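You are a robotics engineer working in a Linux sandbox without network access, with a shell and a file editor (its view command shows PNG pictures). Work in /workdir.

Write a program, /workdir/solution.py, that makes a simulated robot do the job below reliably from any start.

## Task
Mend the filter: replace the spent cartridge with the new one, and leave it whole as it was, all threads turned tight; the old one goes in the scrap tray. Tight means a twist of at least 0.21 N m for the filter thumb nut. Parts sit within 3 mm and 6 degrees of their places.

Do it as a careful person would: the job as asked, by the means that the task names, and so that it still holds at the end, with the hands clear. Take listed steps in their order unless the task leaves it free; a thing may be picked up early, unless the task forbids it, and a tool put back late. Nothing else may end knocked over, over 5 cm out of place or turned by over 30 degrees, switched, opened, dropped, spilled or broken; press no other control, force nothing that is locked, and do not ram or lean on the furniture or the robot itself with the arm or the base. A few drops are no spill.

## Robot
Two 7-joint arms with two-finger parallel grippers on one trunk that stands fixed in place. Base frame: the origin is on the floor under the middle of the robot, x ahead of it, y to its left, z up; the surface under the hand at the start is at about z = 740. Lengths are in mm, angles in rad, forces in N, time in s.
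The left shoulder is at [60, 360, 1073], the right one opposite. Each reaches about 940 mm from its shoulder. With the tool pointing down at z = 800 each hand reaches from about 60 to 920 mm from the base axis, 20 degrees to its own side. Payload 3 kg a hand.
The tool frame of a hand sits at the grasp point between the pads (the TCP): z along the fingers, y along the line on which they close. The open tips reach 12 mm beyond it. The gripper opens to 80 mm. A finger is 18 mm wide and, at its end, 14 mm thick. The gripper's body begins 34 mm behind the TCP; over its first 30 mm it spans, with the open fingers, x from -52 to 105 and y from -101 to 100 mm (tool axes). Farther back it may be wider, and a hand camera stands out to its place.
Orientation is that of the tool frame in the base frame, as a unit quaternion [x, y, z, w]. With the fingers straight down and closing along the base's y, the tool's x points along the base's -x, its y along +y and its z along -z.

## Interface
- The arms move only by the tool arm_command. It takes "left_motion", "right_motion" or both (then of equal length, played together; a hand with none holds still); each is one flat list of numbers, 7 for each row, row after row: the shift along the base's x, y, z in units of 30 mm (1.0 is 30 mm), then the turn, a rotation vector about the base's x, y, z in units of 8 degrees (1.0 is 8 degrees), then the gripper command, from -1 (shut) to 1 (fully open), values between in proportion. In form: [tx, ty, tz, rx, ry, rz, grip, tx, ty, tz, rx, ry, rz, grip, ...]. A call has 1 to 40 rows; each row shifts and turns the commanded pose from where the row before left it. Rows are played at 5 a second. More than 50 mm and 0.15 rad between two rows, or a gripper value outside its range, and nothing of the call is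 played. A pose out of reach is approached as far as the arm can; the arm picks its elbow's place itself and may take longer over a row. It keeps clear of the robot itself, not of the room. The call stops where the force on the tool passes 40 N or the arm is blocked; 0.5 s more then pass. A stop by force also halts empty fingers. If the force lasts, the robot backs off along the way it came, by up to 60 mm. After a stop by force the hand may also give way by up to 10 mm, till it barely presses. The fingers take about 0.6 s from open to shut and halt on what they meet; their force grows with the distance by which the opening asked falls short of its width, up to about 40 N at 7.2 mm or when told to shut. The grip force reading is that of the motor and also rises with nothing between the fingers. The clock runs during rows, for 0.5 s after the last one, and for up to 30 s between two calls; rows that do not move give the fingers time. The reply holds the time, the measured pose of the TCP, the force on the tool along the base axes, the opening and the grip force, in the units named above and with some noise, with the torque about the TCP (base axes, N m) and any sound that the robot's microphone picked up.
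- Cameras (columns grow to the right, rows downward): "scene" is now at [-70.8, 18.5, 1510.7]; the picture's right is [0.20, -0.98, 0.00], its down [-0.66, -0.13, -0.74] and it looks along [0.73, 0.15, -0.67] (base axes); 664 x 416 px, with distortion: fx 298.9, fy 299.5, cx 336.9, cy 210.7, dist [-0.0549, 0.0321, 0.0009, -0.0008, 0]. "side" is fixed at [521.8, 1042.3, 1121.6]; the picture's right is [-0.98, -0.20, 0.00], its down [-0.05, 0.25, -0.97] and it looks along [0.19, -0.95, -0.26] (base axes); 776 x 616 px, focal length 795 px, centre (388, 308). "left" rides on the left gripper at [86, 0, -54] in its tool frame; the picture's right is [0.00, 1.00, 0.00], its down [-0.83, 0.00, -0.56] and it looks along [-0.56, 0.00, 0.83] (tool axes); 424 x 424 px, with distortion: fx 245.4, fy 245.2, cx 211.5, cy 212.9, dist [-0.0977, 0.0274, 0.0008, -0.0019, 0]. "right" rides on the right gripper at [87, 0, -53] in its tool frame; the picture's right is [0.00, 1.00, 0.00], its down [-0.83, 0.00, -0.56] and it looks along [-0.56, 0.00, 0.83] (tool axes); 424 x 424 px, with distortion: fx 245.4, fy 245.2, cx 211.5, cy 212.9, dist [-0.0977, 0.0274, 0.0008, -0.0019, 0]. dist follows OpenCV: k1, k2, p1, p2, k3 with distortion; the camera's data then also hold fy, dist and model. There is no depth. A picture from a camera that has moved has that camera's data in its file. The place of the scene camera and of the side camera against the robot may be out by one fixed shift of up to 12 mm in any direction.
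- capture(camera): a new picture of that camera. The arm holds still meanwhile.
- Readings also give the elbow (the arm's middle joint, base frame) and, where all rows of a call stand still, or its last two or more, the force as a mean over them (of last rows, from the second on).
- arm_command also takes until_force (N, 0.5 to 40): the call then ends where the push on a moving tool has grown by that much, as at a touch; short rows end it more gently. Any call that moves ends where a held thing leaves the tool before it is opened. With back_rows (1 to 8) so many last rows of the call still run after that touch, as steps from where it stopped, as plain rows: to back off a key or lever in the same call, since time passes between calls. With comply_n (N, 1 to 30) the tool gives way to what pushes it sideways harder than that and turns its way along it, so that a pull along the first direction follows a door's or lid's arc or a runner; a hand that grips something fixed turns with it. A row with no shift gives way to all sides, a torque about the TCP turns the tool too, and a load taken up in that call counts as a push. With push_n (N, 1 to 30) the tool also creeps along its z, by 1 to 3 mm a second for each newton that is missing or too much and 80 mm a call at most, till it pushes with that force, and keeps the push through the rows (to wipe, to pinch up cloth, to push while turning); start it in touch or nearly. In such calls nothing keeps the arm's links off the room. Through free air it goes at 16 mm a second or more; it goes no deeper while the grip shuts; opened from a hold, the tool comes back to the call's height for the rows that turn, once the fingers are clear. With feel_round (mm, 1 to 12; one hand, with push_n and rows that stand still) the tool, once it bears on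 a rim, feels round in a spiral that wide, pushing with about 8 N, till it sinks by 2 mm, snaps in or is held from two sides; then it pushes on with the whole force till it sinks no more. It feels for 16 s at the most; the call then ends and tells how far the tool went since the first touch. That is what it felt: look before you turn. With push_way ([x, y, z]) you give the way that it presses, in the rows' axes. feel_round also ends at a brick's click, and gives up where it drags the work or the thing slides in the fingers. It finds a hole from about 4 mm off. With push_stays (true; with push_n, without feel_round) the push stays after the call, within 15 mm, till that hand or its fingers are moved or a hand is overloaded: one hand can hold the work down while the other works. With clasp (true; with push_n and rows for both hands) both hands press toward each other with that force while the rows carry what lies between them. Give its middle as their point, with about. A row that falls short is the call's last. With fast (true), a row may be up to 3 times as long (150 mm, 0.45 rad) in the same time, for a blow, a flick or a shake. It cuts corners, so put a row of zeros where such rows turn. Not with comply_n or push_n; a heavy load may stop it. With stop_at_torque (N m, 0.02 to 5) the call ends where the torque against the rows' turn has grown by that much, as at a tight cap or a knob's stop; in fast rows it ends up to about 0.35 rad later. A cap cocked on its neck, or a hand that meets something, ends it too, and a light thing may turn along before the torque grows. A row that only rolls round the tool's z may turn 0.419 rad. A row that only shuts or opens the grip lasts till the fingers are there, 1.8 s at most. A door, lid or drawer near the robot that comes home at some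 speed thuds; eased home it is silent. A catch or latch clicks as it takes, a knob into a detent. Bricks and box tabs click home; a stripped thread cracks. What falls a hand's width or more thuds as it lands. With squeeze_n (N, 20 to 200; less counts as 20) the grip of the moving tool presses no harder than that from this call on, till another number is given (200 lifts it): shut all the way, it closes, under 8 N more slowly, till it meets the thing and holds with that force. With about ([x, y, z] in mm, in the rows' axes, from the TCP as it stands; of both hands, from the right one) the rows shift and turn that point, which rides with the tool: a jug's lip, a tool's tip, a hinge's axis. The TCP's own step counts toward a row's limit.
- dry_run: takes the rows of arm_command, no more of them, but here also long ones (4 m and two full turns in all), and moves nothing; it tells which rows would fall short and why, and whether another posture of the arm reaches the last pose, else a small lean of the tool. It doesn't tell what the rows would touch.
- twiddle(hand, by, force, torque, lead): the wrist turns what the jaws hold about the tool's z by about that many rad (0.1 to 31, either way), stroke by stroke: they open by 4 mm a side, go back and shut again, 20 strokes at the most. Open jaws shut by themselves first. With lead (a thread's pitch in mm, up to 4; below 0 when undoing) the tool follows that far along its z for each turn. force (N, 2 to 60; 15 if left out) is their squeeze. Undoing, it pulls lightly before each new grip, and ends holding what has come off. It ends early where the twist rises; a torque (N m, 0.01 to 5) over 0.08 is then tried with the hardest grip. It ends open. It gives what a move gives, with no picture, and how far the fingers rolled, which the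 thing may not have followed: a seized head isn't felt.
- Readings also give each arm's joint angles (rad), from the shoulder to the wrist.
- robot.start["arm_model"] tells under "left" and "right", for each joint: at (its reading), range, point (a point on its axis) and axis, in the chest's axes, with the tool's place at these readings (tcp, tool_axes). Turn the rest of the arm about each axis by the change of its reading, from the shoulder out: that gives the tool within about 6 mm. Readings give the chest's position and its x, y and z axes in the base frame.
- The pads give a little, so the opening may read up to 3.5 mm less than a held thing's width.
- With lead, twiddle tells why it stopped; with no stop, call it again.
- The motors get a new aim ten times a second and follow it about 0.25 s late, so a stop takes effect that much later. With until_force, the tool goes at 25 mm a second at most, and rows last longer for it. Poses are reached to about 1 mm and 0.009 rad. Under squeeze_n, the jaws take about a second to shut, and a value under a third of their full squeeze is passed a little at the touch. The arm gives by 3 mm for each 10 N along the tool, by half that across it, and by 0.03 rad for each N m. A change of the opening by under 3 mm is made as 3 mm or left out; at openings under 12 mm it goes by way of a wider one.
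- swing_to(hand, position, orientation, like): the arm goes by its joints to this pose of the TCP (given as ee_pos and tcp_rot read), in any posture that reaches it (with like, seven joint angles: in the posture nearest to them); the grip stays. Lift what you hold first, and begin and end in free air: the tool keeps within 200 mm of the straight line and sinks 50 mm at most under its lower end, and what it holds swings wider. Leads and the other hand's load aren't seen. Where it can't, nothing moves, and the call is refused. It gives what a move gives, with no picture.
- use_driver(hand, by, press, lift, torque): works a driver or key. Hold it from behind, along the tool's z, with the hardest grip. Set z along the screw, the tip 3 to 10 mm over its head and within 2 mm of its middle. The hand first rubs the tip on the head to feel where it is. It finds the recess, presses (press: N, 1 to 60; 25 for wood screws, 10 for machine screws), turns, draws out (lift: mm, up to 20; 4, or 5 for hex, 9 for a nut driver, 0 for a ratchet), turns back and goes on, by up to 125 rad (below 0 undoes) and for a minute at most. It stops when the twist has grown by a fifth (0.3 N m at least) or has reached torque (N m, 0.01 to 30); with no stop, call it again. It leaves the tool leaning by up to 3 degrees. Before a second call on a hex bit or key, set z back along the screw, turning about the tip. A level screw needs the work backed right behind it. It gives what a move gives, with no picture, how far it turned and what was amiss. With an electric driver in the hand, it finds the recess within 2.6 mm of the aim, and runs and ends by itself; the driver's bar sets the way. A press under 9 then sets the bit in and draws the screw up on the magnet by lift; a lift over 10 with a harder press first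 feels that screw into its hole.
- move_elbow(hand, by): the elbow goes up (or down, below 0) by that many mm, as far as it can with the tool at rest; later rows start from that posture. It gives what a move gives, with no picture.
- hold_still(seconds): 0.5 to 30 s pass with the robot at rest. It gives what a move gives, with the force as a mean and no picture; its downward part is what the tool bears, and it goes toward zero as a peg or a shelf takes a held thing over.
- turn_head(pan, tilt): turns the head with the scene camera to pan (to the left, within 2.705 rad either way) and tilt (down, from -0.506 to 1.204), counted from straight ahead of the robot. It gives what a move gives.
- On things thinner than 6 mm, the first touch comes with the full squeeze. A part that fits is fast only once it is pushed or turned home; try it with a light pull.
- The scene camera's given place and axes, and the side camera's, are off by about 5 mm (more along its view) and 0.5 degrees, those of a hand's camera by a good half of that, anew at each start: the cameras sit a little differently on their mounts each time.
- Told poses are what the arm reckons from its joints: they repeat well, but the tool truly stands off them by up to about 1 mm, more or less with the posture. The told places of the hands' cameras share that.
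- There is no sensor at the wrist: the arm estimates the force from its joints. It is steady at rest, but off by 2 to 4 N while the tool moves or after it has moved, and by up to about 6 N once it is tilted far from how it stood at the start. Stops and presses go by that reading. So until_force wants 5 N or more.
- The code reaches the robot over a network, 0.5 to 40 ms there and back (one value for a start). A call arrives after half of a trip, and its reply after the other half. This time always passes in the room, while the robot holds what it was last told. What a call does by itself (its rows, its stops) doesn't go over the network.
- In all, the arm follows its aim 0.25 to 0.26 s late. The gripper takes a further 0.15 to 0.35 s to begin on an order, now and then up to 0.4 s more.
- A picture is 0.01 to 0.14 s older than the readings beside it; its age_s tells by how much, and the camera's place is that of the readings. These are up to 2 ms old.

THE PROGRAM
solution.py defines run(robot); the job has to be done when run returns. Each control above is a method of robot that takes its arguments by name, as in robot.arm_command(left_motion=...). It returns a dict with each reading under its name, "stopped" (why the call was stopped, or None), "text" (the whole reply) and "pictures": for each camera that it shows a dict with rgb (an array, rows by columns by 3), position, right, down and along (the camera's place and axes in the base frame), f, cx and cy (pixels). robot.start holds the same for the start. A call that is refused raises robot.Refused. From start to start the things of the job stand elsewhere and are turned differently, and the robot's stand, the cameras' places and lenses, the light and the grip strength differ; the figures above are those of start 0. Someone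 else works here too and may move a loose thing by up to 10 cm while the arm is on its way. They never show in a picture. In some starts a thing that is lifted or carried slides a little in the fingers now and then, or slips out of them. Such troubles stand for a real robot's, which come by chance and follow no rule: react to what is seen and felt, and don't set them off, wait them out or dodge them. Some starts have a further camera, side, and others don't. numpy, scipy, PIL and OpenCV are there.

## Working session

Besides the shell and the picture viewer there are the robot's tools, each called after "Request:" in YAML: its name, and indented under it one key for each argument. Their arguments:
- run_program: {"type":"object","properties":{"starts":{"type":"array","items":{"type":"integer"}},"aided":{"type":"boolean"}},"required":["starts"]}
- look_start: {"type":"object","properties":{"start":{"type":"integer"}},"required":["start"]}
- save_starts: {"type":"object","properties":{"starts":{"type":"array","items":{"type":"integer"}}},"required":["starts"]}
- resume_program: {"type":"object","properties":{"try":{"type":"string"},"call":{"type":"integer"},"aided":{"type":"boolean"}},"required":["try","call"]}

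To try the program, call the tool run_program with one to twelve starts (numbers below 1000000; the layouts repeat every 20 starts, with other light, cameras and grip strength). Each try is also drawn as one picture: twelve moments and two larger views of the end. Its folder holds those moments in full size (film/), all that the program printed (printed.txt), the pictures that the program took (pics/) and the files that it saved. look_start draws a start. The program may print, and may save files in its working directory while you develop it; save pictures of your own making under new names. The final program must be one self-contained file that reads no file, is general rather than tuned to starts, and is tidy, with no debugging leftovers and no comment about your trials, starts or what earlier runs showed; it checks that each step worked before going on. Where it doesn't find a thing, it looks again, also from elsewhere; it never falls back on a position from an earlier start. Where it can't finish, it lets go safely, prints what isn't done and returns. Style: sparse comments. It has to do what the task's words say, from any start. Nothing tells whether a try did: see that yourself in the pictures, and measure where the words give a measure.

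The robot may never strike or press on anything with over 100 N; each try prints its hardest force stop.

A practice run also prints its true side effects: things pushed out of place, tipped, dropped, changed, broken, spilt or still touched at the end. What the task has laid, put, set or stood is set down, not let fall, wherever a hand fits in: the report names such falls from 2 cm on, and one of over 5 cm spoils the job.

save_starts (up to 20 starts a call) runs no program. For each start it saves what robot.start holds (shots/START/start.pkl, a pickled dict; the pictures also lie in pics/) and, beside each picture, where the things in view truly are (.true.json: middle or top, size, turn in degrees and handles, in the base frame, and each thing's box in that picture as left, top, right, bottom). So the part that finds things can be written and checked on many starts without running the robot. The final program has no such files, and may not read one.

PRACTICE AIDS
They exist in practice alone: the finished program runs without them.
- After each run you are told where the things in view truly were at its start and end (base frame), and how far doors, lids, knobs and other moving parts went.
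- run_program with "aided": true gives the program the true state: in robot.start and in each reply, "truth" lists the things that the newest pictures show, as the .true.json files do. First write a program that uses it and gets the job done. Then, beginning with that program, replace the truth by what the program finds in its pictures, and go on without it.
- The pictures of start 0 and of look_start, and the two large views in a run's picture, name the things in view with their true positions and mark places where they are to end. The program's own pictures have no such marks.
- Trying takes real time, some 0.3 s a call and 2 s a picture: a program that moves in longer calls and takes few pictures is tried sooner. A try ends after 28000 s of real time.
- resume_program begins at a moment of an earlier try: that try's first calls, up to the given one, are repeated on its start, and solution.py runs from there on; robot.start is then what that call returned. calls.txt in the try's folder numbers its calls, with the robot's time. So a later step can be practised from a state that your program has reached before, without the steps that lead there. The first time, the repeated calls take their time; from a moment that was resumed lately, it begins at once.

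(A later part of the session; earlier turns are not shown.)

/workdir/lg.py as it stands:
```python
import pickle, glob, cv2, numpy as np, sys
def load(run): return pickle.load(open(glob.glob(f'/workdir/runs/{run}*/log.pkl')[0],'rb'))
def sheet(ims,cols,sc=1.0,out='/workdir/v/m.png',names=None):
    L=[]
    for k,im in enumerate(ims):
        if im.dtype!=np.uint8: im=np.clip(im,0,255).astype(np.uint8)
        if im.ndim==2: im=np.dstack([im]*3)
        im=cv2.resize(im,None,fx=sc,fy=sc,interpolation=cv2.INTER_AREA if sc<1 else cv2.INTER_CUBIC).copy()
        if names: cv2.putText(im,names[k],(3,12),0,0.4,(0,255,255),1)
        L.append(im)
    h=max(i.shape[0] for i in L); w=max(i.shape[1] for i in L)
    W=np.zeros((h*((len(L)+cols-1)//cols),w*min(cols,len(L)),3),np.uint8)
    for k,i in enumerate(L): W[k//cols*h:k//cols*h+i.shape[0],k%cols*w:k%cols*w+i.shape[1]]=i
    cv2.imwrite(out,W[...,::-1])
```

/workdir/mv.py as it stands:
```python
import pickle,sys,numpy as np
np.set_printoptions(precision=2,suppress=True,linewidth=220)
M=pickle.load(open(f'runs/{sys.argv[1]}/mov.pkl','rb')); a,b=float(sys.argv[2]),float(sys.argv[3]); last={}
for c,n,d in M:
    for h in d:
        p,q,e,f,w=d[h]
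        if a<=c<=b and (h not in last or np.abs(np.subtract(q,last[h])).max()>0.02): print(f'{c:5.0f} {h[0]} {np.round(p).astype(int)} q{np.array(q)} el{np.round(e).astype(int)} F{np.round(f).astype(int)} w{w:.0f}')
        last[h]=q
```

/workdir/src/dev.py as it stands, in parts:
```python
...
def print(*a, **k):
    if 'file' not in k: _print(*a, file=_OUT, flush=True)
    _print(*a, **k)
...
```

View /workdir/runs/032_start9/film.png

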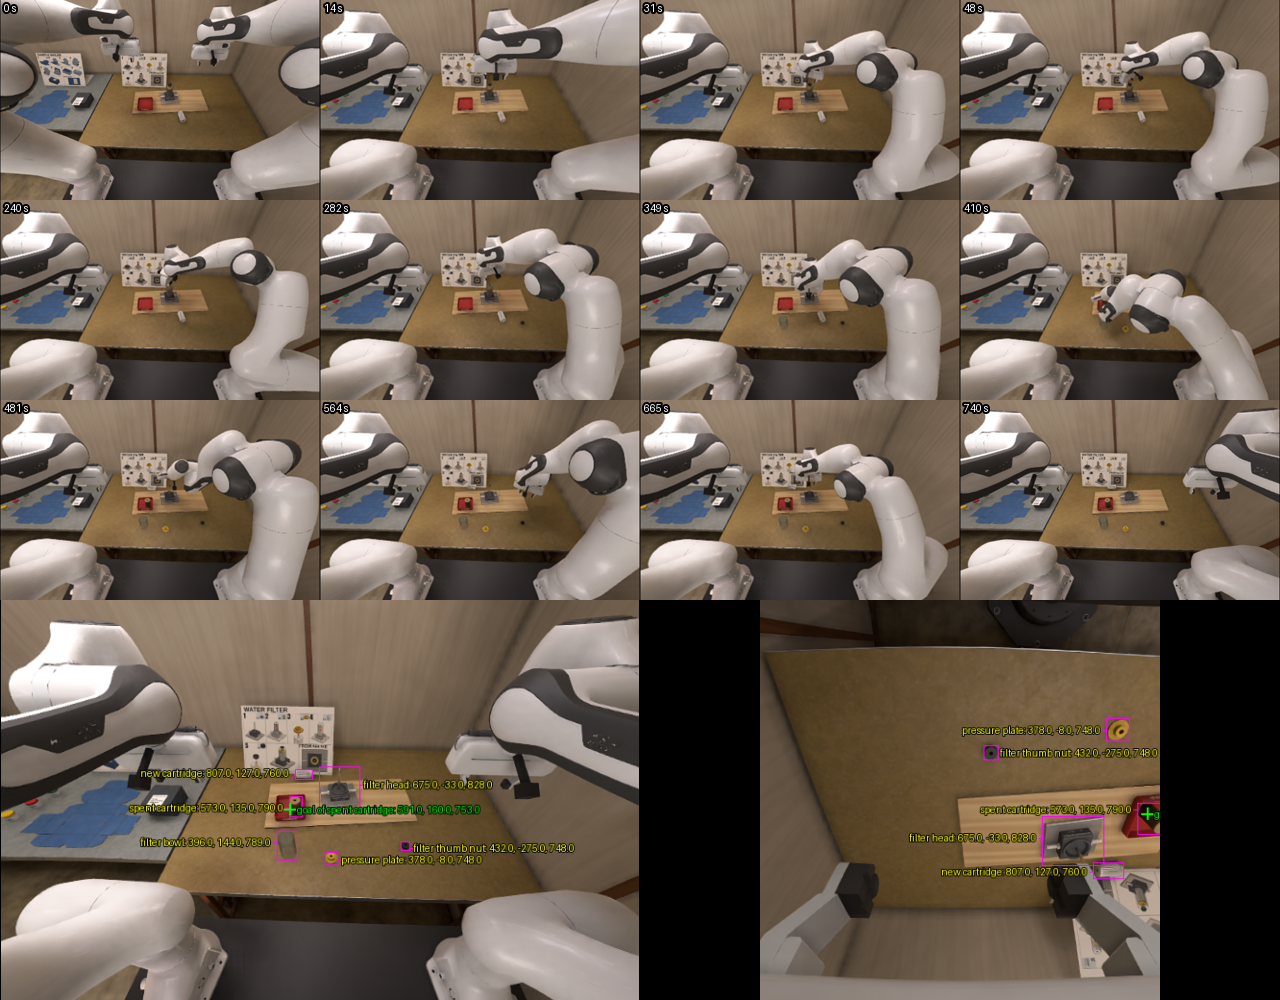

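```bash
cd /workdir; python mv.py 032_start109 578 604 | cut -c1-140; python mv.py 032_start109 650 700 | cut -c1-140 | head -24; python - <<'E'
from lg import *
L=load('032_start109'); idx=[51,52,53,61,66,67,68,69,76,82,83]
sheet([np.asarray(L[i]['pic']['rgb']) for i in idx]+[np.asarray(load('032_start9')[i]['pic']['rgb']) for i in (34,)],4,0.85,names=[f"{i} {L[i]['tag'][:22]}" for i in idx]+['9:34'])
print([(i,e['tag'][:12]) for i,e in enumerate(load('032_start9')) if 31<i<38])
E
```

```text
  582 r [ 444   34 1054] q[ 0.98  0.03 -0.18  2.08  0.01  1.04  0.79] el[ 122 -294 1387] F[-1 -2  1] w80
  583 r [ 444  112 1000] q[ 1.08  0.26 -0.2   1.93  0.06  0.96  0.85] el[ 149 -228 1358] F[ 0 -3  2] w80
  584 r [445 153 971] q[ 1.09  0.38 -0.18  1.82  0.08  0.95  0.88] el[ 163 -195 1336] F[ 0 -2 -1] w80
  586 r [381 153 872] q[ 1.14  0.45 -0.13  2.01  0.09  0.69  0.96] el[ 158 -174 1323] F[ 0 -1  1] w80
  589 r [446 153 972] q[ 1.06  0.39 -0.15  1.81  0.07  0.95  0.89] el[ 165 -196 1335] F[0 0 0] w80
  591 r [382 186 972] q[ 1.14  0.36 -0.11  1.85  0.04  0.94  1.01] el[ 147 -193 1340] F[-1 -3  0] w80
  592 r [365 194 972] q[ 1.16  0.35 -0.1   1.85  0.04  0.93  1.04] el[ 142 -192 1341] F[ 0 -2 -1] w80
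  594 r [357 198 957] q[ 1.18  0.37 -0.1   1.87  0.05  0.9   1.13] el[ 142 -187 1337] F[-1 -2 -2] w80
  599 r [352 118 984] q[ 1.14  0.14 -0.12  2.13  0.03  0.87  1.07] el[ 121 -251 1375] F[-1 -1  0] w80
  600 r [ 348   38 1013] q[ 1.09 -0.1  -0.14  2.34 -0.02  0.9   1.01] el[  94 -320 1395] F[-1 -3 -2] w80
  602 r [ 345  -42 1042] q[ 1.02 -0.34 -0.17  2.5  -0.06  0.97  0.93] el[  58 -390 1398] F[ 0 -1  0] w80
  603 r [ 341 -121 1071] q[ 0.95 -0.57 -0.23  2.61 -0.13  1.09  0.86] el[  15 -455 1382] F[ 0 -1  1] w80
  652 l [ 328  340 1151] q[ 0.21 -0.96 -0.1   2.65 -0.08  1.45  0.16] el[-145  412 1322] F[-2 -2  0] w80
  653 r [ 330 -340 1150] q[ 0.2  -0.95 -0.09  2.65 -0.08  1.45  0.17] el[-144 -410 1323] F[ 0 -3  0] w80
  655 r [ 336 -261 1122] q[ 0.28 -0.87  0.05  2.68  0.04  1.33  0.3 ] el[-121 -409 1340] F[ 0 -3  0] w80
  656 r [ 342 -182 1094] q[ 0.35 -0.72  0.19  2.65  0.13  1.2   0.44] el[ -83 -395 1365] F[ 1 -2  1] w80
  657 r [ 348 -103 1065] q[ 0.39 -0.52  0.32  2.58  0.18  1.06  0.57] el[ -32 -369 1386] F[-2 -1  0] w80
  659 r [ 354  -24 1038] q[ 0.39 -0.29  0.45  2.45  0.15  0.96  0.74] el[  29 -334 1397] F[-1 -4  0] w80
  660 r [ 359   56 1008] q[ 0.4  -0.03  0.55  2.28  0.02  0.9   0.93] el[  99 -297 1391] F[-2 -5  0] w80
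  662 r [366 135 981] q[ 0.48  0.24  0.56  2.05 -0.16  0.9   1.13] el[ 166 -256 1364] F[ 0 -1  0] w80
  663 r [371 204 956] q[ 0.6   0.46  0.53  1.81 -0.28  0.94  1.24] el[ 206 -210 1324] F[-1 -4 -1] w80
  665 r [371 205 956] q[ 1.05  0.41  0.02  1.81 -0.02  0.93  1.07] el[ 159 -184 1330] F[-1 -3 -1] w80
  674 r [370 126 974] q[ 0.99  0.19  0.01  2.09 -0.    0.86  1.  ] el[ 137 -241 1367] F[-1  0  0] w80
  675 r [368  49 984] q[ 0.94  0.01 -0.01  2.3  -0.01  0.83  0.93] el[ 111 -292 1388] F[-1 -2  2] w80
  676 r [367 -28 995] q[ 0.88 -0.18 -0.06  2.49 -0.01  0.84  0.83] el[  79 -345 1399] F[ 0 -1  0] w80
  678 r [ 366 -106 1006] q[ 0.84 -0.37 -0.15  2.64 -0.07  0.87  0.74] el[  43 -398 1397] F[-2 -1  0] w80
  679 r [ 364 -185 1016] q[ 0.74 -0.56 -0.22  2.75 -0.14  0.94  0.63] el[  -2 -440 1384] F[-1  0  2] w80
  681 r [ 363 -263 1027] q[ 0.62 -0.73 -0.32  2.82 -0.24  1.03  0.52] el[ -48 -470 1361] F[ 0  0 -1] w80
  682 r [ 363 -263 1028] q[ 0.49 -0.71 -0.18  2.83 -0.14  1.02  0.43] el[ -60 -441 1366] F[ 0  2 -2] w80
  684 r [ 362 -340 1039] q[ 0.36 -0.81 -0.3   2.84 -0.23  1.1   0.26] el[ -94 -444 1348] F[-1 -2 -1] w80
  686 r [ 362 -340 1038] q[ 0.22 -0.78 -0.15  2.84 -0.12  1.08  0.16] el[ -98 -408 1354] F[-2 -4  2] w80
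  687 r [ 438 -360 1023] q[ 0.2  -0.52 -0.2   2.73 -0.14  0.84  0.13] el[ -22 -394 1387] F[-2 -3 -1] w80
  689 r [ 512 -380 1008] q[ 0.21 -0.28 -0.26  2.6  -0.11  0.64  0.07] el[  52 -383 1399] F[ 1 -4  3] w80
  690 r [ 588 -399  993] q[ 0.21 -0.05 -0.29  2.44 -0.03  0.48  0.  ] el[ 126 -370 1393] F[-2 -2  0] w80
  691 r [ 663 -418  978] q[ 0.18  0.17 -0.28  2.25  0.13  0.38 -0.11] el[ 193 -358 1371] F[ 0 -4  0] w80
  693 r [ 739 -438  962] q[ 0.1   0.39 -0.21  2.01  0.25  0.31 -0.2 ] el[ 254 -357 1335] F[-1 -5  1] w80
[(32, 'put_on:new c'), (33, 'confirm:new '), (34, 'confirm:new '), (35, 'check_hold:n'), (36, 'fit:new cart'), (37, 'check_hold:n')]
```

View /workdir/v/m.png

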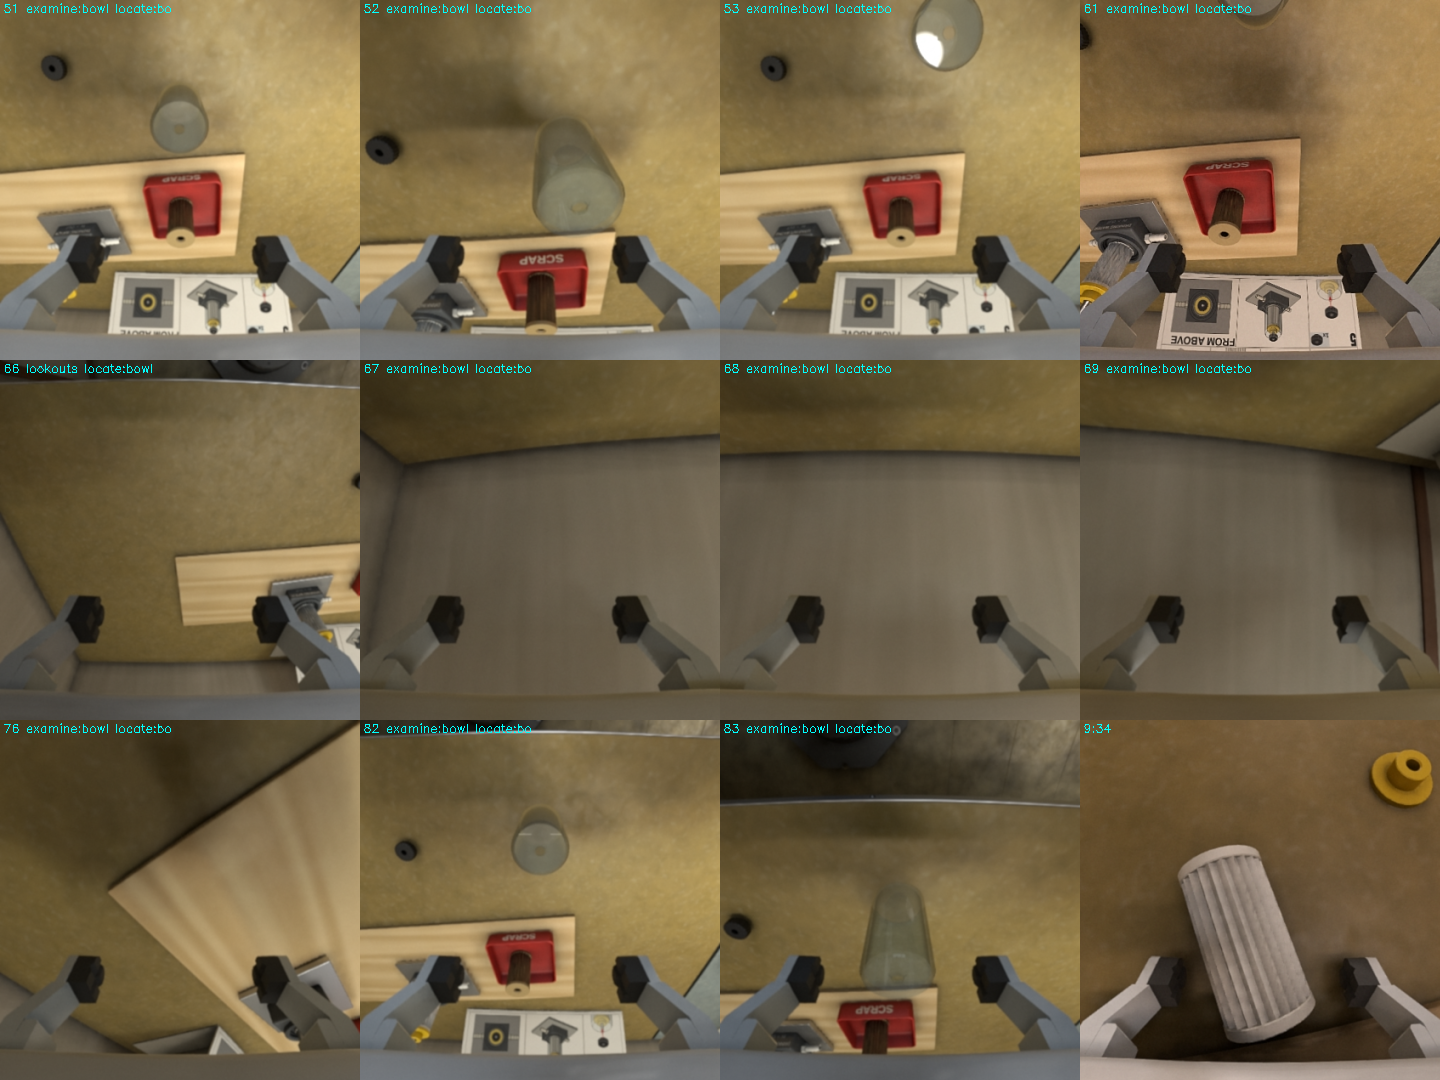

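```bash
cd /workdir && wc -l src/*.py && cat src/core.py
```

```text
  248 src/arm.py
  581 src/core.py
   93 src/dev.py
  786 src/job.py
 1708 total
"""Changes the cartridge of a water filter.

The thumb nut, the bowl and the pressure plate come off and are set aside, the spent cartridge goes
into the scrap tray, and the filter is built up again around the new one. Things are found by fitting
their outlines to the pictures. A pose is six numbers: a point and a direction. Units: mm and degrees.
"""
import copy
from collections import namedtuple
from contextlib import suppress
from itertools import product

import cv2
import numpy as np
from scipy.spatial.transform import Rotation as Rot

UP = np.array([0.0, 0.0, 1.0])
TABLE, BOARD, TRAY_FLOOR, BASE, BLOCK, ROD_TOP = 740, 749, 753, 757, 791, 906


def unit(v):
    return v / np.maximum(np.linalg.norm(v, axis=-1, keepdims=True), 1e-9)


def heading(degrees):
    a = np.radians(degrees)
    return np.stack([np.cos(a), np.sin(a), 0 * a], -1)


def azimuth(v):
    return np.degrees(np.arctan2(v[1], v[0]))


def apart(a, b):
    return np.hypot(a[..., 0] - b[..., 0], a[..., 1] - b[..., 1])


def lean_of(pose):
    return np.degrees(np.arccos(np.clip(unit(pose[3:])[2], -1, 1)))


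def rings(pose, profile):
    """Points on circles (radius, height) round the axis of a pose."""
    across = unit(np.cross(pose[3:], [0.3, 0.9, 0.1]))
    ring = heading(np.arange(0, 360, 30.0))[:, :2] @ [across, np.cross(pose[3:], across)]
    return np.concatenate([pose[:3] + z * pose[3:] + r * ring for r, z in profile])


# ---------------------------------------------------------------- pictures and outlines

def colour(light=0.0, blue=0.0, red=0.0):
    """Weights of the log colour channels; steps in such a mix don't depend on exposure or cast."""
    return tuple(light / 3 + blue * np.array([-0.6, -0.4, 1.0]) + red * np.array([1.0, -1.0, 0.0]))


GREY = colour(light=1)
Edges = namedtuple('Edges', 'pixel normal length outer')


class View:
    """A picture with its camera; a hand's own fingers and palm are masked out.

    In a signed view an outline has to differ from its surroundings the way that its colour says.
    """

    def __init__(self, pic, mount=(0,) * 6, opening=None, signed=True):
        self.told = np.array(pic['position'], float), np.array([pic['right'], pic['down'], pic['along']], float)
        self.focal = np.array([pic['f'], pic.get('fy', pic['f'])])
        self.centre = np.array([pic['cx'], pic['cy']])
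        self.dist = np.array(pic.get('dist', [0.0] * 5), float)
        self.log = np.log(np.asarray(pic['rgb'], np.float32) + 10)
        self.free = np.zeros(self.log.shape[:2], bool)
        self.free[2:-2, 2:-2] = True
        if opening is not None:
            rows, cols = np.indices(self.free.shape)
            self.free &= (rows < 380) & ((rows < 271) | (abs(cols - self.centre[0]) < 1.03 * opening - 7))
        self.taken = np.zeros_like(self.free)
        self.signed = signed
        self.cache = {}
        self.remount(mount)

    def less(self, things):
        """The same view, in which the outlines of these things count for nothing else."""
        mask = np.zeros(self.free.shape, np.uint8)
        for thing in things:
            pixel, normal, length, outer = (x[0] for x in thing.shape[0].edges(self, thing.pose[None]))
            along = normal[:, ::-1] * [-1, 1] * (np.minimum(length, 40)[:, None] / 2 + 1)
            strokes = np.stack([pixel - along, pixel + along], 1)[outer]
            cv2.polylines(mask, np.rint(strokes).astype(np.int32), False, 1, 6)
        view = copy.copy(self)
        view.taken = mask > 0
        return view

    def share(self, thing):
        """How much of a thing's outline lies in the picture."""
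        e = thing.shape[0].edges(self, thing.pose[None])
        return np.sum(e.length * self.free[self.index(e.pixel)]) / (np.sum(e.length) + 1e-6)

    def remount(self, mount):
        eye, axes = self.told
        self.eye = eye + np.asarray(mount[:3]) @ axes
        self.axes = Rot.from_rotvec(mount[3:]).as_matrix() @ axes

    def local(self, points):
        return (points - self.eye) @ self.axes.T

    def pixel(self, local):
        depth = np.maximum(local[..., 2], 5)
        x, y = np.clip(local[..., 0] / depth, -2, 2), np.clip(local[..., 1] / depth, -2, 2)
        k1, k2, p1, p2 = self.dist[:4]
        r2 = x * x + y * y
        k = 1 + r2 * (k1 + k2 * r2)
        return np.stack([x * k + 2 * p1 * x * y + p2 * (r2 + 2 * x * x),
                         y * k + 2 * p2 * x * y + p1 * (r2 + 2 * y * y)], -1) * self.focal + self.centre

    def rays(self, pixels):
        flat = cv2.undistortPoints(((pixels - self.centre) / self.focal).reshape(-1, 1, 2), np.eye(3), self.dist)
        return np.c_[flat[:, 0], np.ones(len(flat))] @ self.axes

    def index(self, pixels):
        h, w = self.free.shape
        at = np.rint(pixels).astype(int)
        return np.clip(at[..., 1], 0, h - 1), np.clip(at[..., 0], 0, w - 1)

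    def where(self, points):
        return self.index(self.pixel(self.local(points)))

    def shade(self, mix, blur):
        if (mix, blur) not in self.cache:
            self.cache[mix, blur] = cv2.GaussianBlur(self.log @ np.float32(mix), (0, 0), blur)
        return self.cache[mix, blur]

    def blue(self, points):
        return np.median(self.shade(colour(blue=1), 1.2)[self.where(points)])

    def brown(self, blur):
        """Where most pixels are not much redder, bluer or lighter than the table."""
        limits = (colour(red=1), 0.42), (colour(blue=1), 0.2), (GREY, 0.2)
        shades = [(self.shade(mix, 1.2), limit) for mix, limit in limits]
        inside = np.all([shade < np.median(shade[:270]) + limit for shade, limit in shades], 0)
        return cv2.GaussianBlur(np.float32(inside), (0, 0), blur) > 0.7

    def slope(self, mix, blur):
        """Gradient of a colour mix, scaled so that a step peaks at its own height."""
        if (mix, blur, 'slope') not in self.cache:
            down, right = np.gradient(self.shade(mix, blur))
            self.cache[mix, blur, 'slope'] = np.dstack([right, down]) * np.float32(2.5 * np.hypot(blur, 1))
        return self.cache[mix, blur, 'slope']

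    def edges(self, point, tangent, outward, shown, outer):
        """Projects short pieces of edge that are given in the camera's axes."""
        plane = np.cross(tangent, point)
        plane *= np.where(np.sum(plane * outward, -1, keepdims=True) < 0, -1, 1)
        size = np.hypot(plane[..., 0], plane[..., 1]) + 1e-9
        length = self.focal[0] * size / np.maximum(point[..., 2], 5) ** 2
        return Edges(self.pixel(point), plane[..., :2] / size[..., None], length * shown * np.where(outer, 1, 0.35),
                     outer)


class Turned:
    """Rims and flanks of a turned part at (centre, axis); its profile runs from bore to bore, foot first.

    Seen from under the foot, the foot's rim looks wider by `lip`.
    """

    def __init__(self, profile, mixes, contrast, opaque=True, blur=1.2, lip=0):
        self.profile, self.mixes, self.contrast, self.opaque, self.blur = profile, mixes, contrast, opaque, blur
        self.screens = profile[1:-1] if opaque else []
        runs = np.diff(profile, axis=0)
        normals = np.degrees(np.arctan2(-runs[:, 0], runs[:, 1]))
        normals = np.r_[normals[0], normals, normals[-1]]
        rows = []
        for k, (r, z) in enumerate(profile):
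            if normals[k + 1] >= normals[k]:
                n = int(np.clip(2 * r, 12, 36))
                rows += [(r, z, (i + 0.5) * 360 / n, *normals[k:k + 2], 0, 2 * np.pi * r / n) for i in range(n)]
            if abs(normals[k + 1]) < 1:
                n = int(np.clip(runs[k, 1] / 5, 2, 14))
                step = runs[k, 1] / n
                rows += [(r, z + (i + 0.5) * step, 0, 0, 0, side, step) for i in range(n) for side in (-1, 1)]
        self.r, self.z, angle, a, b, self.side, self.step = np.array(rows, float).T
        self.lip = lip * (self.z == profile[0][1])
        self.round, self.a, self.b = (heading(x).T[:2] for x in (angle, a, b))

    def edges(self, view, poses):
        centre, axis = view.local(poses[:, :3]), unit(poses[:, 3:]) @ view.axes.T
        height = -np.sum(centre * axis, 1, keepdims=True)
        toward = -centre - height * axis
        away = np.linalg.norm(toward, axis=1, keepdims=True) + 1e-6
        frame = np.stack([toward / away, np.cross(axis, toward / away), axis], 1)
        flank, r = self.side != 0, self.r + self.lip * (height < self.z)
        c = np.where(flank, np.minimum(r / away, 1), self.round[0])
        s = np.where(flank, self.side * np.sqrt(1 - c * c), self.round[1])
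        a, b = (n[0] * (away * c - r) + n[1] * (height - self.z) > 0 for n in (self.a, self.b))
        outer = np.where(flank, away > r, a != b)
        shown = (outer | (a & b & ~flank & self.opaque)) & (r * view.focal[0] > 3.2 * np.hypot(away, height))
        for radius, z in self.screens:
            t = (z - self.z) / (height - self.z + 1e-6)
            crosses = np.hypot(r * c * (1 - t) + t * away, r * s * (1 - t)) < radius - 0.2
            shown &= ~(crosses & (t > 1e-3))
            outer &= ~(crosses & (t < -1e-3))

        def vector(out, around, along):
            return np.stack([out * c - around * s, out * s + around * c, along + 0 * c], -1) @ frame
        return view.edges(centre[:, None] + vector(r, 0, self.z), vector(0, self.step * ~flank, self.step * flank),
                          vector(self.a[0] + self.b[0], 0, self.a[1] + self.b[1]), shown, outer)


class Slab:
    """Outline of a level box at (centre of its foot, direction of its length)."""

    def __init__(self, length, width, low, high, corner, mixes, contrast):
        self.mixes, self.contrast, self.blur = mixes, contrast, 1.2
        rows = []
        for turn, depth, span in ((0, length, width), (90, width, length), (180, length, width), (270, width, length)):
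            out, along = heading(turn), heading(turn + 90)
            n = int(np.clip(span / 9, 8, 20))
            step = (span - 2 * corner) / n
            for k in np.arange(n) - (n - 1) / 2:
                rows += [(out * depth / 2 + along * k * step + z * UP, along * step, out, face)
                         for z, face in ((low, -UP), (high, UP))]
        self.elements = np.array(rows).transpose(1, 0, 2)

    def edges(self, view, poses):
        x = unit(poses[:, 3:] * [1, 1, 0])
        frame = np.stack([x, np.cross(UP, x), UP + 0 * x], 1) @ view.axes.T
        point, tangent, a, b = (e @ frame for e in self.elements)
        point = point + view.local(poses[:, :3])[:, None]
        outer = (np.sum(a * point, -1) < 0) != (np.sum(b * point, -1) < 0)
        return view.edges(point, tangent, a + b, outer, outer)


def support(piece, view, poses, blur=0):
    """A piece's edges at each pose, the length of each that is in the picture, and how well it is seen there."""
    e = piece.edges(view, poses)
    at = view.index(e.pixel)
    slopes = [view.slope(mix, max(blur, piece.blur))[at] for mix in (GREY, *piece.mixes)]
    across = np.array([-np.einsum('...k,...k', g, e.normal) for g in slopes])
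    power = np.array([np.einsum('...k,...k', g, g) for g in slopes])
    floor = np.array([0.1] + [piece.contrast] * len(piece.mixes))[:, None, None] ** 2
    aligned = (2 * across ** 2 - power) / (power + floor)
    rim = np.max((across * abs(across) / (power + floor))[1:] if view.signed else aligned, 0)
    return e, e.length * view.free[at], np.where(view.taken[at], 0, np.where(e.outer, rim, aligned[0]))


def agreement(shape, view, poses, blur=0):
    """How well the picture bears out the shape at each pose: about 0 for clutter, 1 at best."""
    poses = np.atleast_2d(poses)
    if len(poses) > 600:
        return np.concatenate([agreement(shape, view, p, blur) for p in np.array_split(poses, len(poses) // 300)])
    total = seen = whole = 0
    for piece in shape:
        e, shown, match = support(piece, view, poses, blur)
        total += np.sum(shown * match, 1)
        seen += np.sum(shown, 1)
        whole += np.sum(e.length, 1)
    return total / np.maximum(seen, 0.75 * whole + 1e-6)


def merit(thing, view, pose):
    """The agreement at one pose. A brown thing has to show all round, since any strip of table has two sides."""
    score = agreement(thing.shape, view, pose)[0]
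    if not thing.brown:
        return score
    e, shown, match = support(thing.shape[0], view, pose[None])
    weights = shown[0, :, None] * (e.normal[0] @ heading(np.arange(0, 180, 7.5))[:, :2].T) ** 2
    return min(score, np.min(match[0] @ weights / (weights.sum(0) + 1e-6)) + 0.15)


def nearest_edges(view, piece, e, reach):
    """For each piece of edge, the distance along its normal to the picture's edge, and a weight."""
    pixel, normal, length, outer = (x[0] for x in e)
    steps = np.arange(-reach, reach + 0.1, 0.5)
    at = (pixel[:, None] + steps[:, None] * normal[:, None]).astype(np.float32)
    blur = max(piece.blur, 2 * (reach > 5))
    grey, *own = (-np.sum(cv2.remap(view.slope(mix, blur), at, None, cv2.INTER_LINEAR) * normal[:, None], -1)
                  for mix in (GREY, *piece.mixes))
    rim = np.max(own, 0) / piece.contrast
    if not view.signed:
        rim = np.maximum(np.max(np.abs(own), 0) / piece.contrast, abs(grey) / 0.2)
    strength = np.where(outer[:, None], rim, abs(grey) / 0.1)
    left, mid, right = strength[:, :-2], strength[:, 1:-1], strength[:, 2:]
    peaks = np.where((mid > left) & (mid >= right), mid * np.exp(-(steps[1:-1] / reach) ** 2), 0)
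    best = np.arange(len(at)), peaks.argmax(1)
    left, mid, right = left[best], mid[best], right[best]
    offset = steps[1:-1][best[1]] + 0.25 * np.clip((right - left) / np.maximum(2 * mid - left - right, 1e-6), -1, 1)
    weight = np.minimum(length / 4, 1) * view.free[view.index(pixel)] * (peaks[best] > 0)
    return offset, weight * mid * mid / (mid * mid + 1)


def settle(model, start, spread, reaches=(6, 4, 3, 2.5)):
    """Robust least squares of the edges that model(x) lists onto the pictures' edges.

    `spread` says how far each of x may stray from `start`.
    """
    start, spread = np.array(start, float), np.array(spread, float)
    x, loose = start.copy(), np.flatnonzero(spread)
    for reach in reaches:
        now = model(x)
        offset, weight = (np.concatenate(c) for c in zip(*(nearest_edges(*item, reach) for item in now)))
        slopes = np.zeros((len(offset), len(loose)))
        for column, k in enumerate(loose):
            nudged = model(x + np.eye(len(x))[k] * spread[k] / 1000)
            slopes[:, column] = 1000 * np.concatenate([np.sum((b.pixel - a.pixel) * a.normal, -1)[0]
                                                       for (_, _, a), (_, _, b) in zip(now, nudged)])
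        step = np.zeros(len(loose))
        for scale in (reach / 1.5, reach / 2, reach / 3, reach / 3):
            w = weight / (1 + ((offset - slopes @ step) / scale) ** 2) ** 2
            step = np.linalg.solve(slopes.T @ (w[:, None] * slopes) + np.eye(len(loose)),
                                   slopes.T @ (w * offset) - (x - start)[loose] / spread[loose])
        x[loose] += step * spread[loose]
    return x


def outline(shape, views, pose):
    return [(view, piece, piece.edges(view, pose[None])) for view in views for piece in shape]


Match = namedtuple('Match', 'score pose')
POSSIBLE, LIKELY, SURE = 0.35, 0.47, 0.6


def refine(thing, views, pose, spread, reaches=(6, 4, 3, 2.5)):
    pose = settle(lambda x: outline(thing.shape, views, x), pose, spread, reaches)
    pose[3:] = unit(pose[3:])
    return Match(np.mean([merit(thing, view, pose) for view in views]), pose)


def best(matches):
    return max(matches, key=lambda m: m.score, default=Match(0.0, None))


# ---------------------------------------------------------------- the things of the job

class Fixture:
    """A box-like thing that stands level at a known height."""

    brown = False

    def __init__(self, name, shape, level, size, period, step):
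        self.name, self.shape, self.levels, self.size = name, shape, [level], size
        self.stances = [(0, heading(np.arange(0, period, step)))]
        self.pose = None

    def spread(self, pose):
        return [10, 10, 0, 0.1, 0.1, 0]


class Part:
    """A turned part. `grips` is the TCP's height over its centre with the tool upright and at 45 degrees."""

    levels = [TABLE, BOARD, TRAY_FLOOR, BASE, BLOCK]
    brown = False

    def __init__(self, name, shape, radius, height, seat, width, grips, tilt, leans):
        self.name, self.shape, self.size, self.radius, self.height = name, shape, radius, radius, height
        self.width, self.grips, self.tilt = width, grips, tilt
        self.profile = np.array(shape[0].profile, float)
        self.profile[:, 0] *= radius / self.profile[:, 0].max()
        self.seat = seat + height / 2
        self.tall, self.two_ended = height > 2 * radius, 180 not in leans
        self.stances = []
        for lean in leans:
            ways = heading(np.arange(0, 180 if self.two_ended else 360, 15.0) if 0 < lean < 180 else np.zeros(1))
            self.stances.append((self.rest(lean), ways * np.sin(np.radians(lean)) + UP * np.cos(np.radians(lean))))
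        self.pose = None

    def obstacle(self):
        lean = lean_of(self.pose)
        top = self.pose[2] + self.rest(180 - lean)
        if not 10 < lean < 170:
            return column(self.pose, top, self.radius)
        length = self.height * np.sin(np.radians(lean)) + 2 * self.radius * abs(self.pose[5])
        return column(self.pose, top, 0, length, 2 * self.radius, unit(self.pose[3:5]))

    def handicap(self, pose):
        """What a flat part's score loses when its boss is up, since the boss's rims show only faintly."""
        taper = self.profile[1, 0] - self.profile[-2, 0]
        return 0 if self.tall else 0.012 * max(taper * pose[5], 0)

    def points(self, pose):
        return rings(pose, [*self.profile, self.profile[1] * [0.6, 1]])

    def rest(self, lean):
        """Height of the centre over the lowest point."""
        return np.max(self.profile @ [np.sin(np.radians(lean)), -np.cos(np.radians(lean))])

    def spread(self, pose):
        turn = 0.3 * (abs(pose[5]) < 0.99)
        return [10, 10, 0, turn, turn, 0]


def make_things():
    blue = colour(blue=1)
    tube = [(5.5, -37.5), (20.8, -37.5), (20.8, 37.5), (5.5, 37.5)]
    board = Fixture('board', [Slab(600, 250, 0, 9, 0, [colour(light=0.7, blue=1)], 0.15)], TABLE, 55, 180, 4)
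    head = Fixture('filter head', [Slab(150, 130, 8, 8.5, 0, [blue], 0.12),
                                   Slab(79, 79, 12.5, 41, 6, [colour(light=-1)], 0.25)], BOARD, 65, 180, 7.5)
    tray = Fixture('scrap tray', [Slab(120, 120, 0, 30, 10, [colour(red=1)], 0.25)], BOARD, 60, 90, 10)
    knob = Turned([(4, -8), (8, -8), (8, -5.5), (14.1, -2), (14.1, 7.6), (4, 7.6)],
                  [colour(light=-0.7, blue=0.6)], 0.25)
    glass = Turned([(5, -48.5), (27.2, -48.5), (27.2, 44), (24.5, 48.5), (5, 48.5)], [blue], 0.06, False, 2, 1.8)
    hole = Turned([(0, 47.9), (5, 47.9), (5, 48.1), (0, 48.1)], [colour(blue=-1)], 0.05, False)
    disc = Turned([(4.5, -8), (22.1, -8), (22.1, -3), (12, -3), (12, 8), (4.5, 8)], [colour(blue=-1)], 0.25)
    brown = Turned(tube, [colour(light=-0.3, red=2), colour(red=-0.5), colour(light=0.7), colour(light=-0.7)], 0.12)
    white = Turned(tube, [blue, colour(light=0.3)], 0.12)
    nut = Part('thumb nut', [knob], radius=14.3, height=16, seat=888, width=28.5,
               grips=(6.5, 9.5), tilt=0, leans=(0, 45, 90, 180))
    bowl = Part('bowl', [glass, hole, hole], radius=29, height=97, seat=BLOCK, width=58,
                grips=(36.5, 29.5), tilt=0, leans=(0, 90, 180))
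    plate = Part('pressure plate', [disc], radius=22, height=16, seat=866, width=24,
                 grips=(12, 15), tilt=0, leans=(0, 90, 135, 180))
    spent, new = (Part(name, [shape], radius=21, height=75, seat=BLOCK, width=42,
                       grips=(23.5, 23.5), tilt=45, leans=(0, 90))
                  for name, shape in (('spent cartridge', brown), ('new cartridge', white)))
    spent.brown = True
    return board, head, tray, nut, bowl, plate, spent, new


def column(at, top, radius=0.0, length=0.0, width=0.0, way=(1.0, 0.0)):
    """An obstacle: a rounded rectangle that reaches up to `top`."""
    return [at[0], at[1], way[0], way[1], length / 2, width / 2, radius, top]


def gaps(points, columns):
    x, y, c, s, length, width, radius, _ = np.asarray(columns, float).T
    dx, dy = points[:, :1] - x, points[:, 1:2] - y
    return np.hypot(np.maximum(abs(dx * c + dy * s) - length, 0), np.maximum(abs(dy * c - dx * s) - width, 0)) - radius


class Bench:
    """What is known of where everything is."""

    def __init__(self):
        self.board, self.head, self.tray, *self.parts = make_things()
        self.nut, self.bowl, self.plate, self.spent, self.new = self.parts
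        self.stack = [self.spent, self.plate, self.bowl, self.nut]

    def loose(self):
        return [part for part in self.parts if part.pose is not None and part not in self.stack]

    def under(self, part):
        """What lies under this part in the mended filter."""
        order = [self.new, self.plate, self.bowl, self.nut]
        return order[:order.index(part)] if part in order else []

    def seated(self, part):
        return np.r_[self.head.pose[:2], part.seat, UP]

    def put_head(self, pose):
        for part in self.stack:
            if part.pose is None:
                part.pose = np.r_[pose[:2], part.seat, UP]
            else:
                part.pose[:2] += pose[:2] - self.head.pose[:2]
        self.head.pose = pose

    def place(self, back, left, z=TABLE):
        """A point given from the board's middle: away from the robot, and to its left."""
        along = self.board.pose[3:] * np.sign(self.board.pose[4])
        return np.r_[self.board.pose[:2], z] + back * np.cross(along, UP) + left * along

    def surfaces(self):
        """Table, board, filter head, tray floor, and the leaflet's stand behind the board."""
        if self.board.pose is None:
            return [column((600, 0), TABLE, length=800, width=1200)]
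        way, head = self.board.pose[3:], self.head.pose
        found = [column(self.place(0, -55), TABLE, 0, 1170, 800, way), column(self.board.pose, BOARD, 0, 600, 250, way),
                 column(head, BASE, 0, 150, 130, head[3:]), column(head, BLOCK, 0, 80, 80, head[3:]),
                 column(self.place(270, 245), BLOCK + 1, 0, 630, 240, way)]
        if self.tray.pose is not None:
            found.append(column(self.tray.pose, TRAY_FLOOR, 0, 116, 116, self.tray.pose[3:]))
        return found

    def obstacles(self, without=()):
        """What the hands must keep clear of: also a wall on the right, clutter on the left and the leaning leaflet."""
        found = self.surfaces() + [column((0, 0), TABLE, 3000)]
        if self.board.pose is not None:
            way, head = self.board.pose[3:], self.head.pose
            found += [column(head, 783, 0, 152, 16, head[3:]), column(head, 797, 37), column(head, ROD_TOP, 4),
                      column(self.place(100, 900), 1010, 0, 520, 800, way),
                      column(self.place(0, -760), 2000, 0, 200, 2000, way)]
            found += [column(self.place(270 + (z - TABLE) * 0.53, 245), z + 28, 0, 630, 240, way)
                      for z in range(BLOCK, 1000, 28)]
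        if self.tray.pose is not None:
            for out in heading(azimuth(self.tray.pose[3:]) + np.arange(0, 360, 90)):
                found.append(column(self.tray.pose[:3] + 58.5 * out, BOARD + 30, 0, 3, 120, out))
        return np.array(found + [p.obstacle() for p in self.parts if p.pose is not None and p not in without])

    def floor(self, points):
        columns = np.array(self.surfaces())
        return np.max(np.where(gaps(np.atleast_2d(points), columns) <= 0, columns[:, -1], 0), 1)

    def rise(self, points, beside, above, without=()):
        """How far these points have to go up to be clear of everything; below 0 if they have room to spare."""
        columns = self.obstacles(without)
        return np.max(np.where(gaps(points, columns) < beside, columns[:, -1] + above - points[:, 2:], -1000))

    def propped(self, part, pose):
        """Whether a part could stay in this odd pose: something has to hold it up, and it can't sink in."""
        points, columns = part.points(pose), self.obstacles([part])
        lowest = self.floor(points).min()
        near = columns[np.any(gaps(points, columns) < 4, 0), -1]
        return near.max() > lowest > 0 and points[:, 2].min() > lowest - 3

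    def has_room(self, thing, pose):
        """Whether a part could be there without reaching far into the filter or the tray's walls."""
        if thing not in self.parts or self.board.pose is None:
            return True
        thick = min(thing.radius, thing.height / 2)
        core = pose[:3] + np.outer([-1, 0, 1], pose[3:]) * (thing.height / 2 - thick)
        columns = self.obstacles([thing, *self.loose()])
        beside, above = np.maximum(gaps(core, columns), 0), np.maximum(core[:, 2:] - columns[:, -1], 0)
        return np.hypot(beside, above).min() > 0.4 * thick

    def in_tray(self, part):
        inside = column(self.tray.pose, 0, 0, 90, 90, self.tray.pose[3:])
        low = part.pose[2] - part.rest(lean_of(part.pose)) < TRAY_FLOOR + 6
        return low and gaps(part.pose[None], [inside])[0, 0] <= 0

    def unexplained(self, view, thing):
        known = [t for t in (self.head, self.tray, *self.loose()) if t.pose is not None and t is not thing]
        return view.less(known) if thing in self.parts else view

    def search(self, thing, view, near=None, radius=150):
        """The best matches of a thing at rest in a picture, two for each way in which it can lie."""
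        view = self.unexplained(view, thing)
        middle = np.r_[near[:2], TABLE + 25] if near is not None else view.eye + view.axes[2] * (
            view.eye[2] - TABLE) / max(-view.axes[2, 2], 0.5)
        size = thing.size * view.focal[0] / np.linalg.norm(view.eye - middle)
        blur = min((1.2, 2, 3, 4.5, 6), key=lambda b: abs(b - 0.2 * size))
        piece = thing.shape[0]
        stands_out = np.max([view.shade(mix, round(size / 2.5, 1)) - view.shade(mix, round(min(2.5 * size, 70)))
                             for mix in piece.mixes], 0)
        stride = int(np.ceil(1.2 * blur))
        likely = (stands_out > 0.25 * piece.contrast) | (thing is self.board)
        if thing.brown:
            likely &= view.brown(size / 2.5)
        pixels = stride * np.argwhere((view.free & likely)[::stride, ::stride])
        if not len(pixels):
            return []
        rays = view.rays(pixels[np.argsort(-stands_out[tuple(pixels.T)])][:, ::-1].astype(float))
        rays = rays[rays[:, 2] < -0.2]
        levels, rays = np.tile(thing.levels, len(rays)), np.repeat(rays, len(thing.levels), 0)
        matches = []
        for height, ways in thing.stances:
            points = view.eye + rays * ((levels + height - view.eye[2]) / rays[:, 2])[:, None]
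            floor = self.floor(points)
            valid = floor == levels if thing in self.parts else (floor > 0) & (floor <= BLOCK)
            if near is not None:
                valid &= apart(points, near) < radius
            points = points[valid][:60000 // len(ways)]
            if not len(points):
                continue
            poses = np.c_[np.repeat(points, len(ways), 0), np.tile(ways, (len(points), 1))]
            scores = agreement(thing.shape, view, poses, blur)
            for _ in range(2):
                pose = poses[scores.argmax()]
                matches.append(refine(thing, [view], pose, thing.spread(pose), (2 * blur + 2, blur + 3, 4, 3, 2.5)))
                scores[apart(poses, pose) < 0.7 * thing.size] = -1
        return sorted((m for m in matches if self.has_room(thing, m.pose)), key=lambda m: -m.score)

    def track(self, thing, view, tolerance):
        """Checks a thing against a picture and follows it if it has moved. False if it isn't seen there."""
        match = refine(thing, [self.unexplained(view, thing)], thing.pose, thing.spread(thing.pose))
        if match.score < SURE:
            moved = best(self.search(thing, view, thing.pose))
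            if moved.score > max(LIKELY, match.score + 0.12):
                match = moved
        if match.score < LIKELY:
            return False
        if apart(match.pose, thing.pose) > tolerance or abs(match.pose[3:] @ thing.pose[3:]) < 0.99:
            if thing is self.head:
                self.put_head(match.pose)
            else:
                thing.pose = match.pose
        return True

    def refresh(self, view):
        for thing in (self.head, self.tray, *self.loose()):
            if view.share(thing) > 0.7:
                self.track(thing, view, 4)
```

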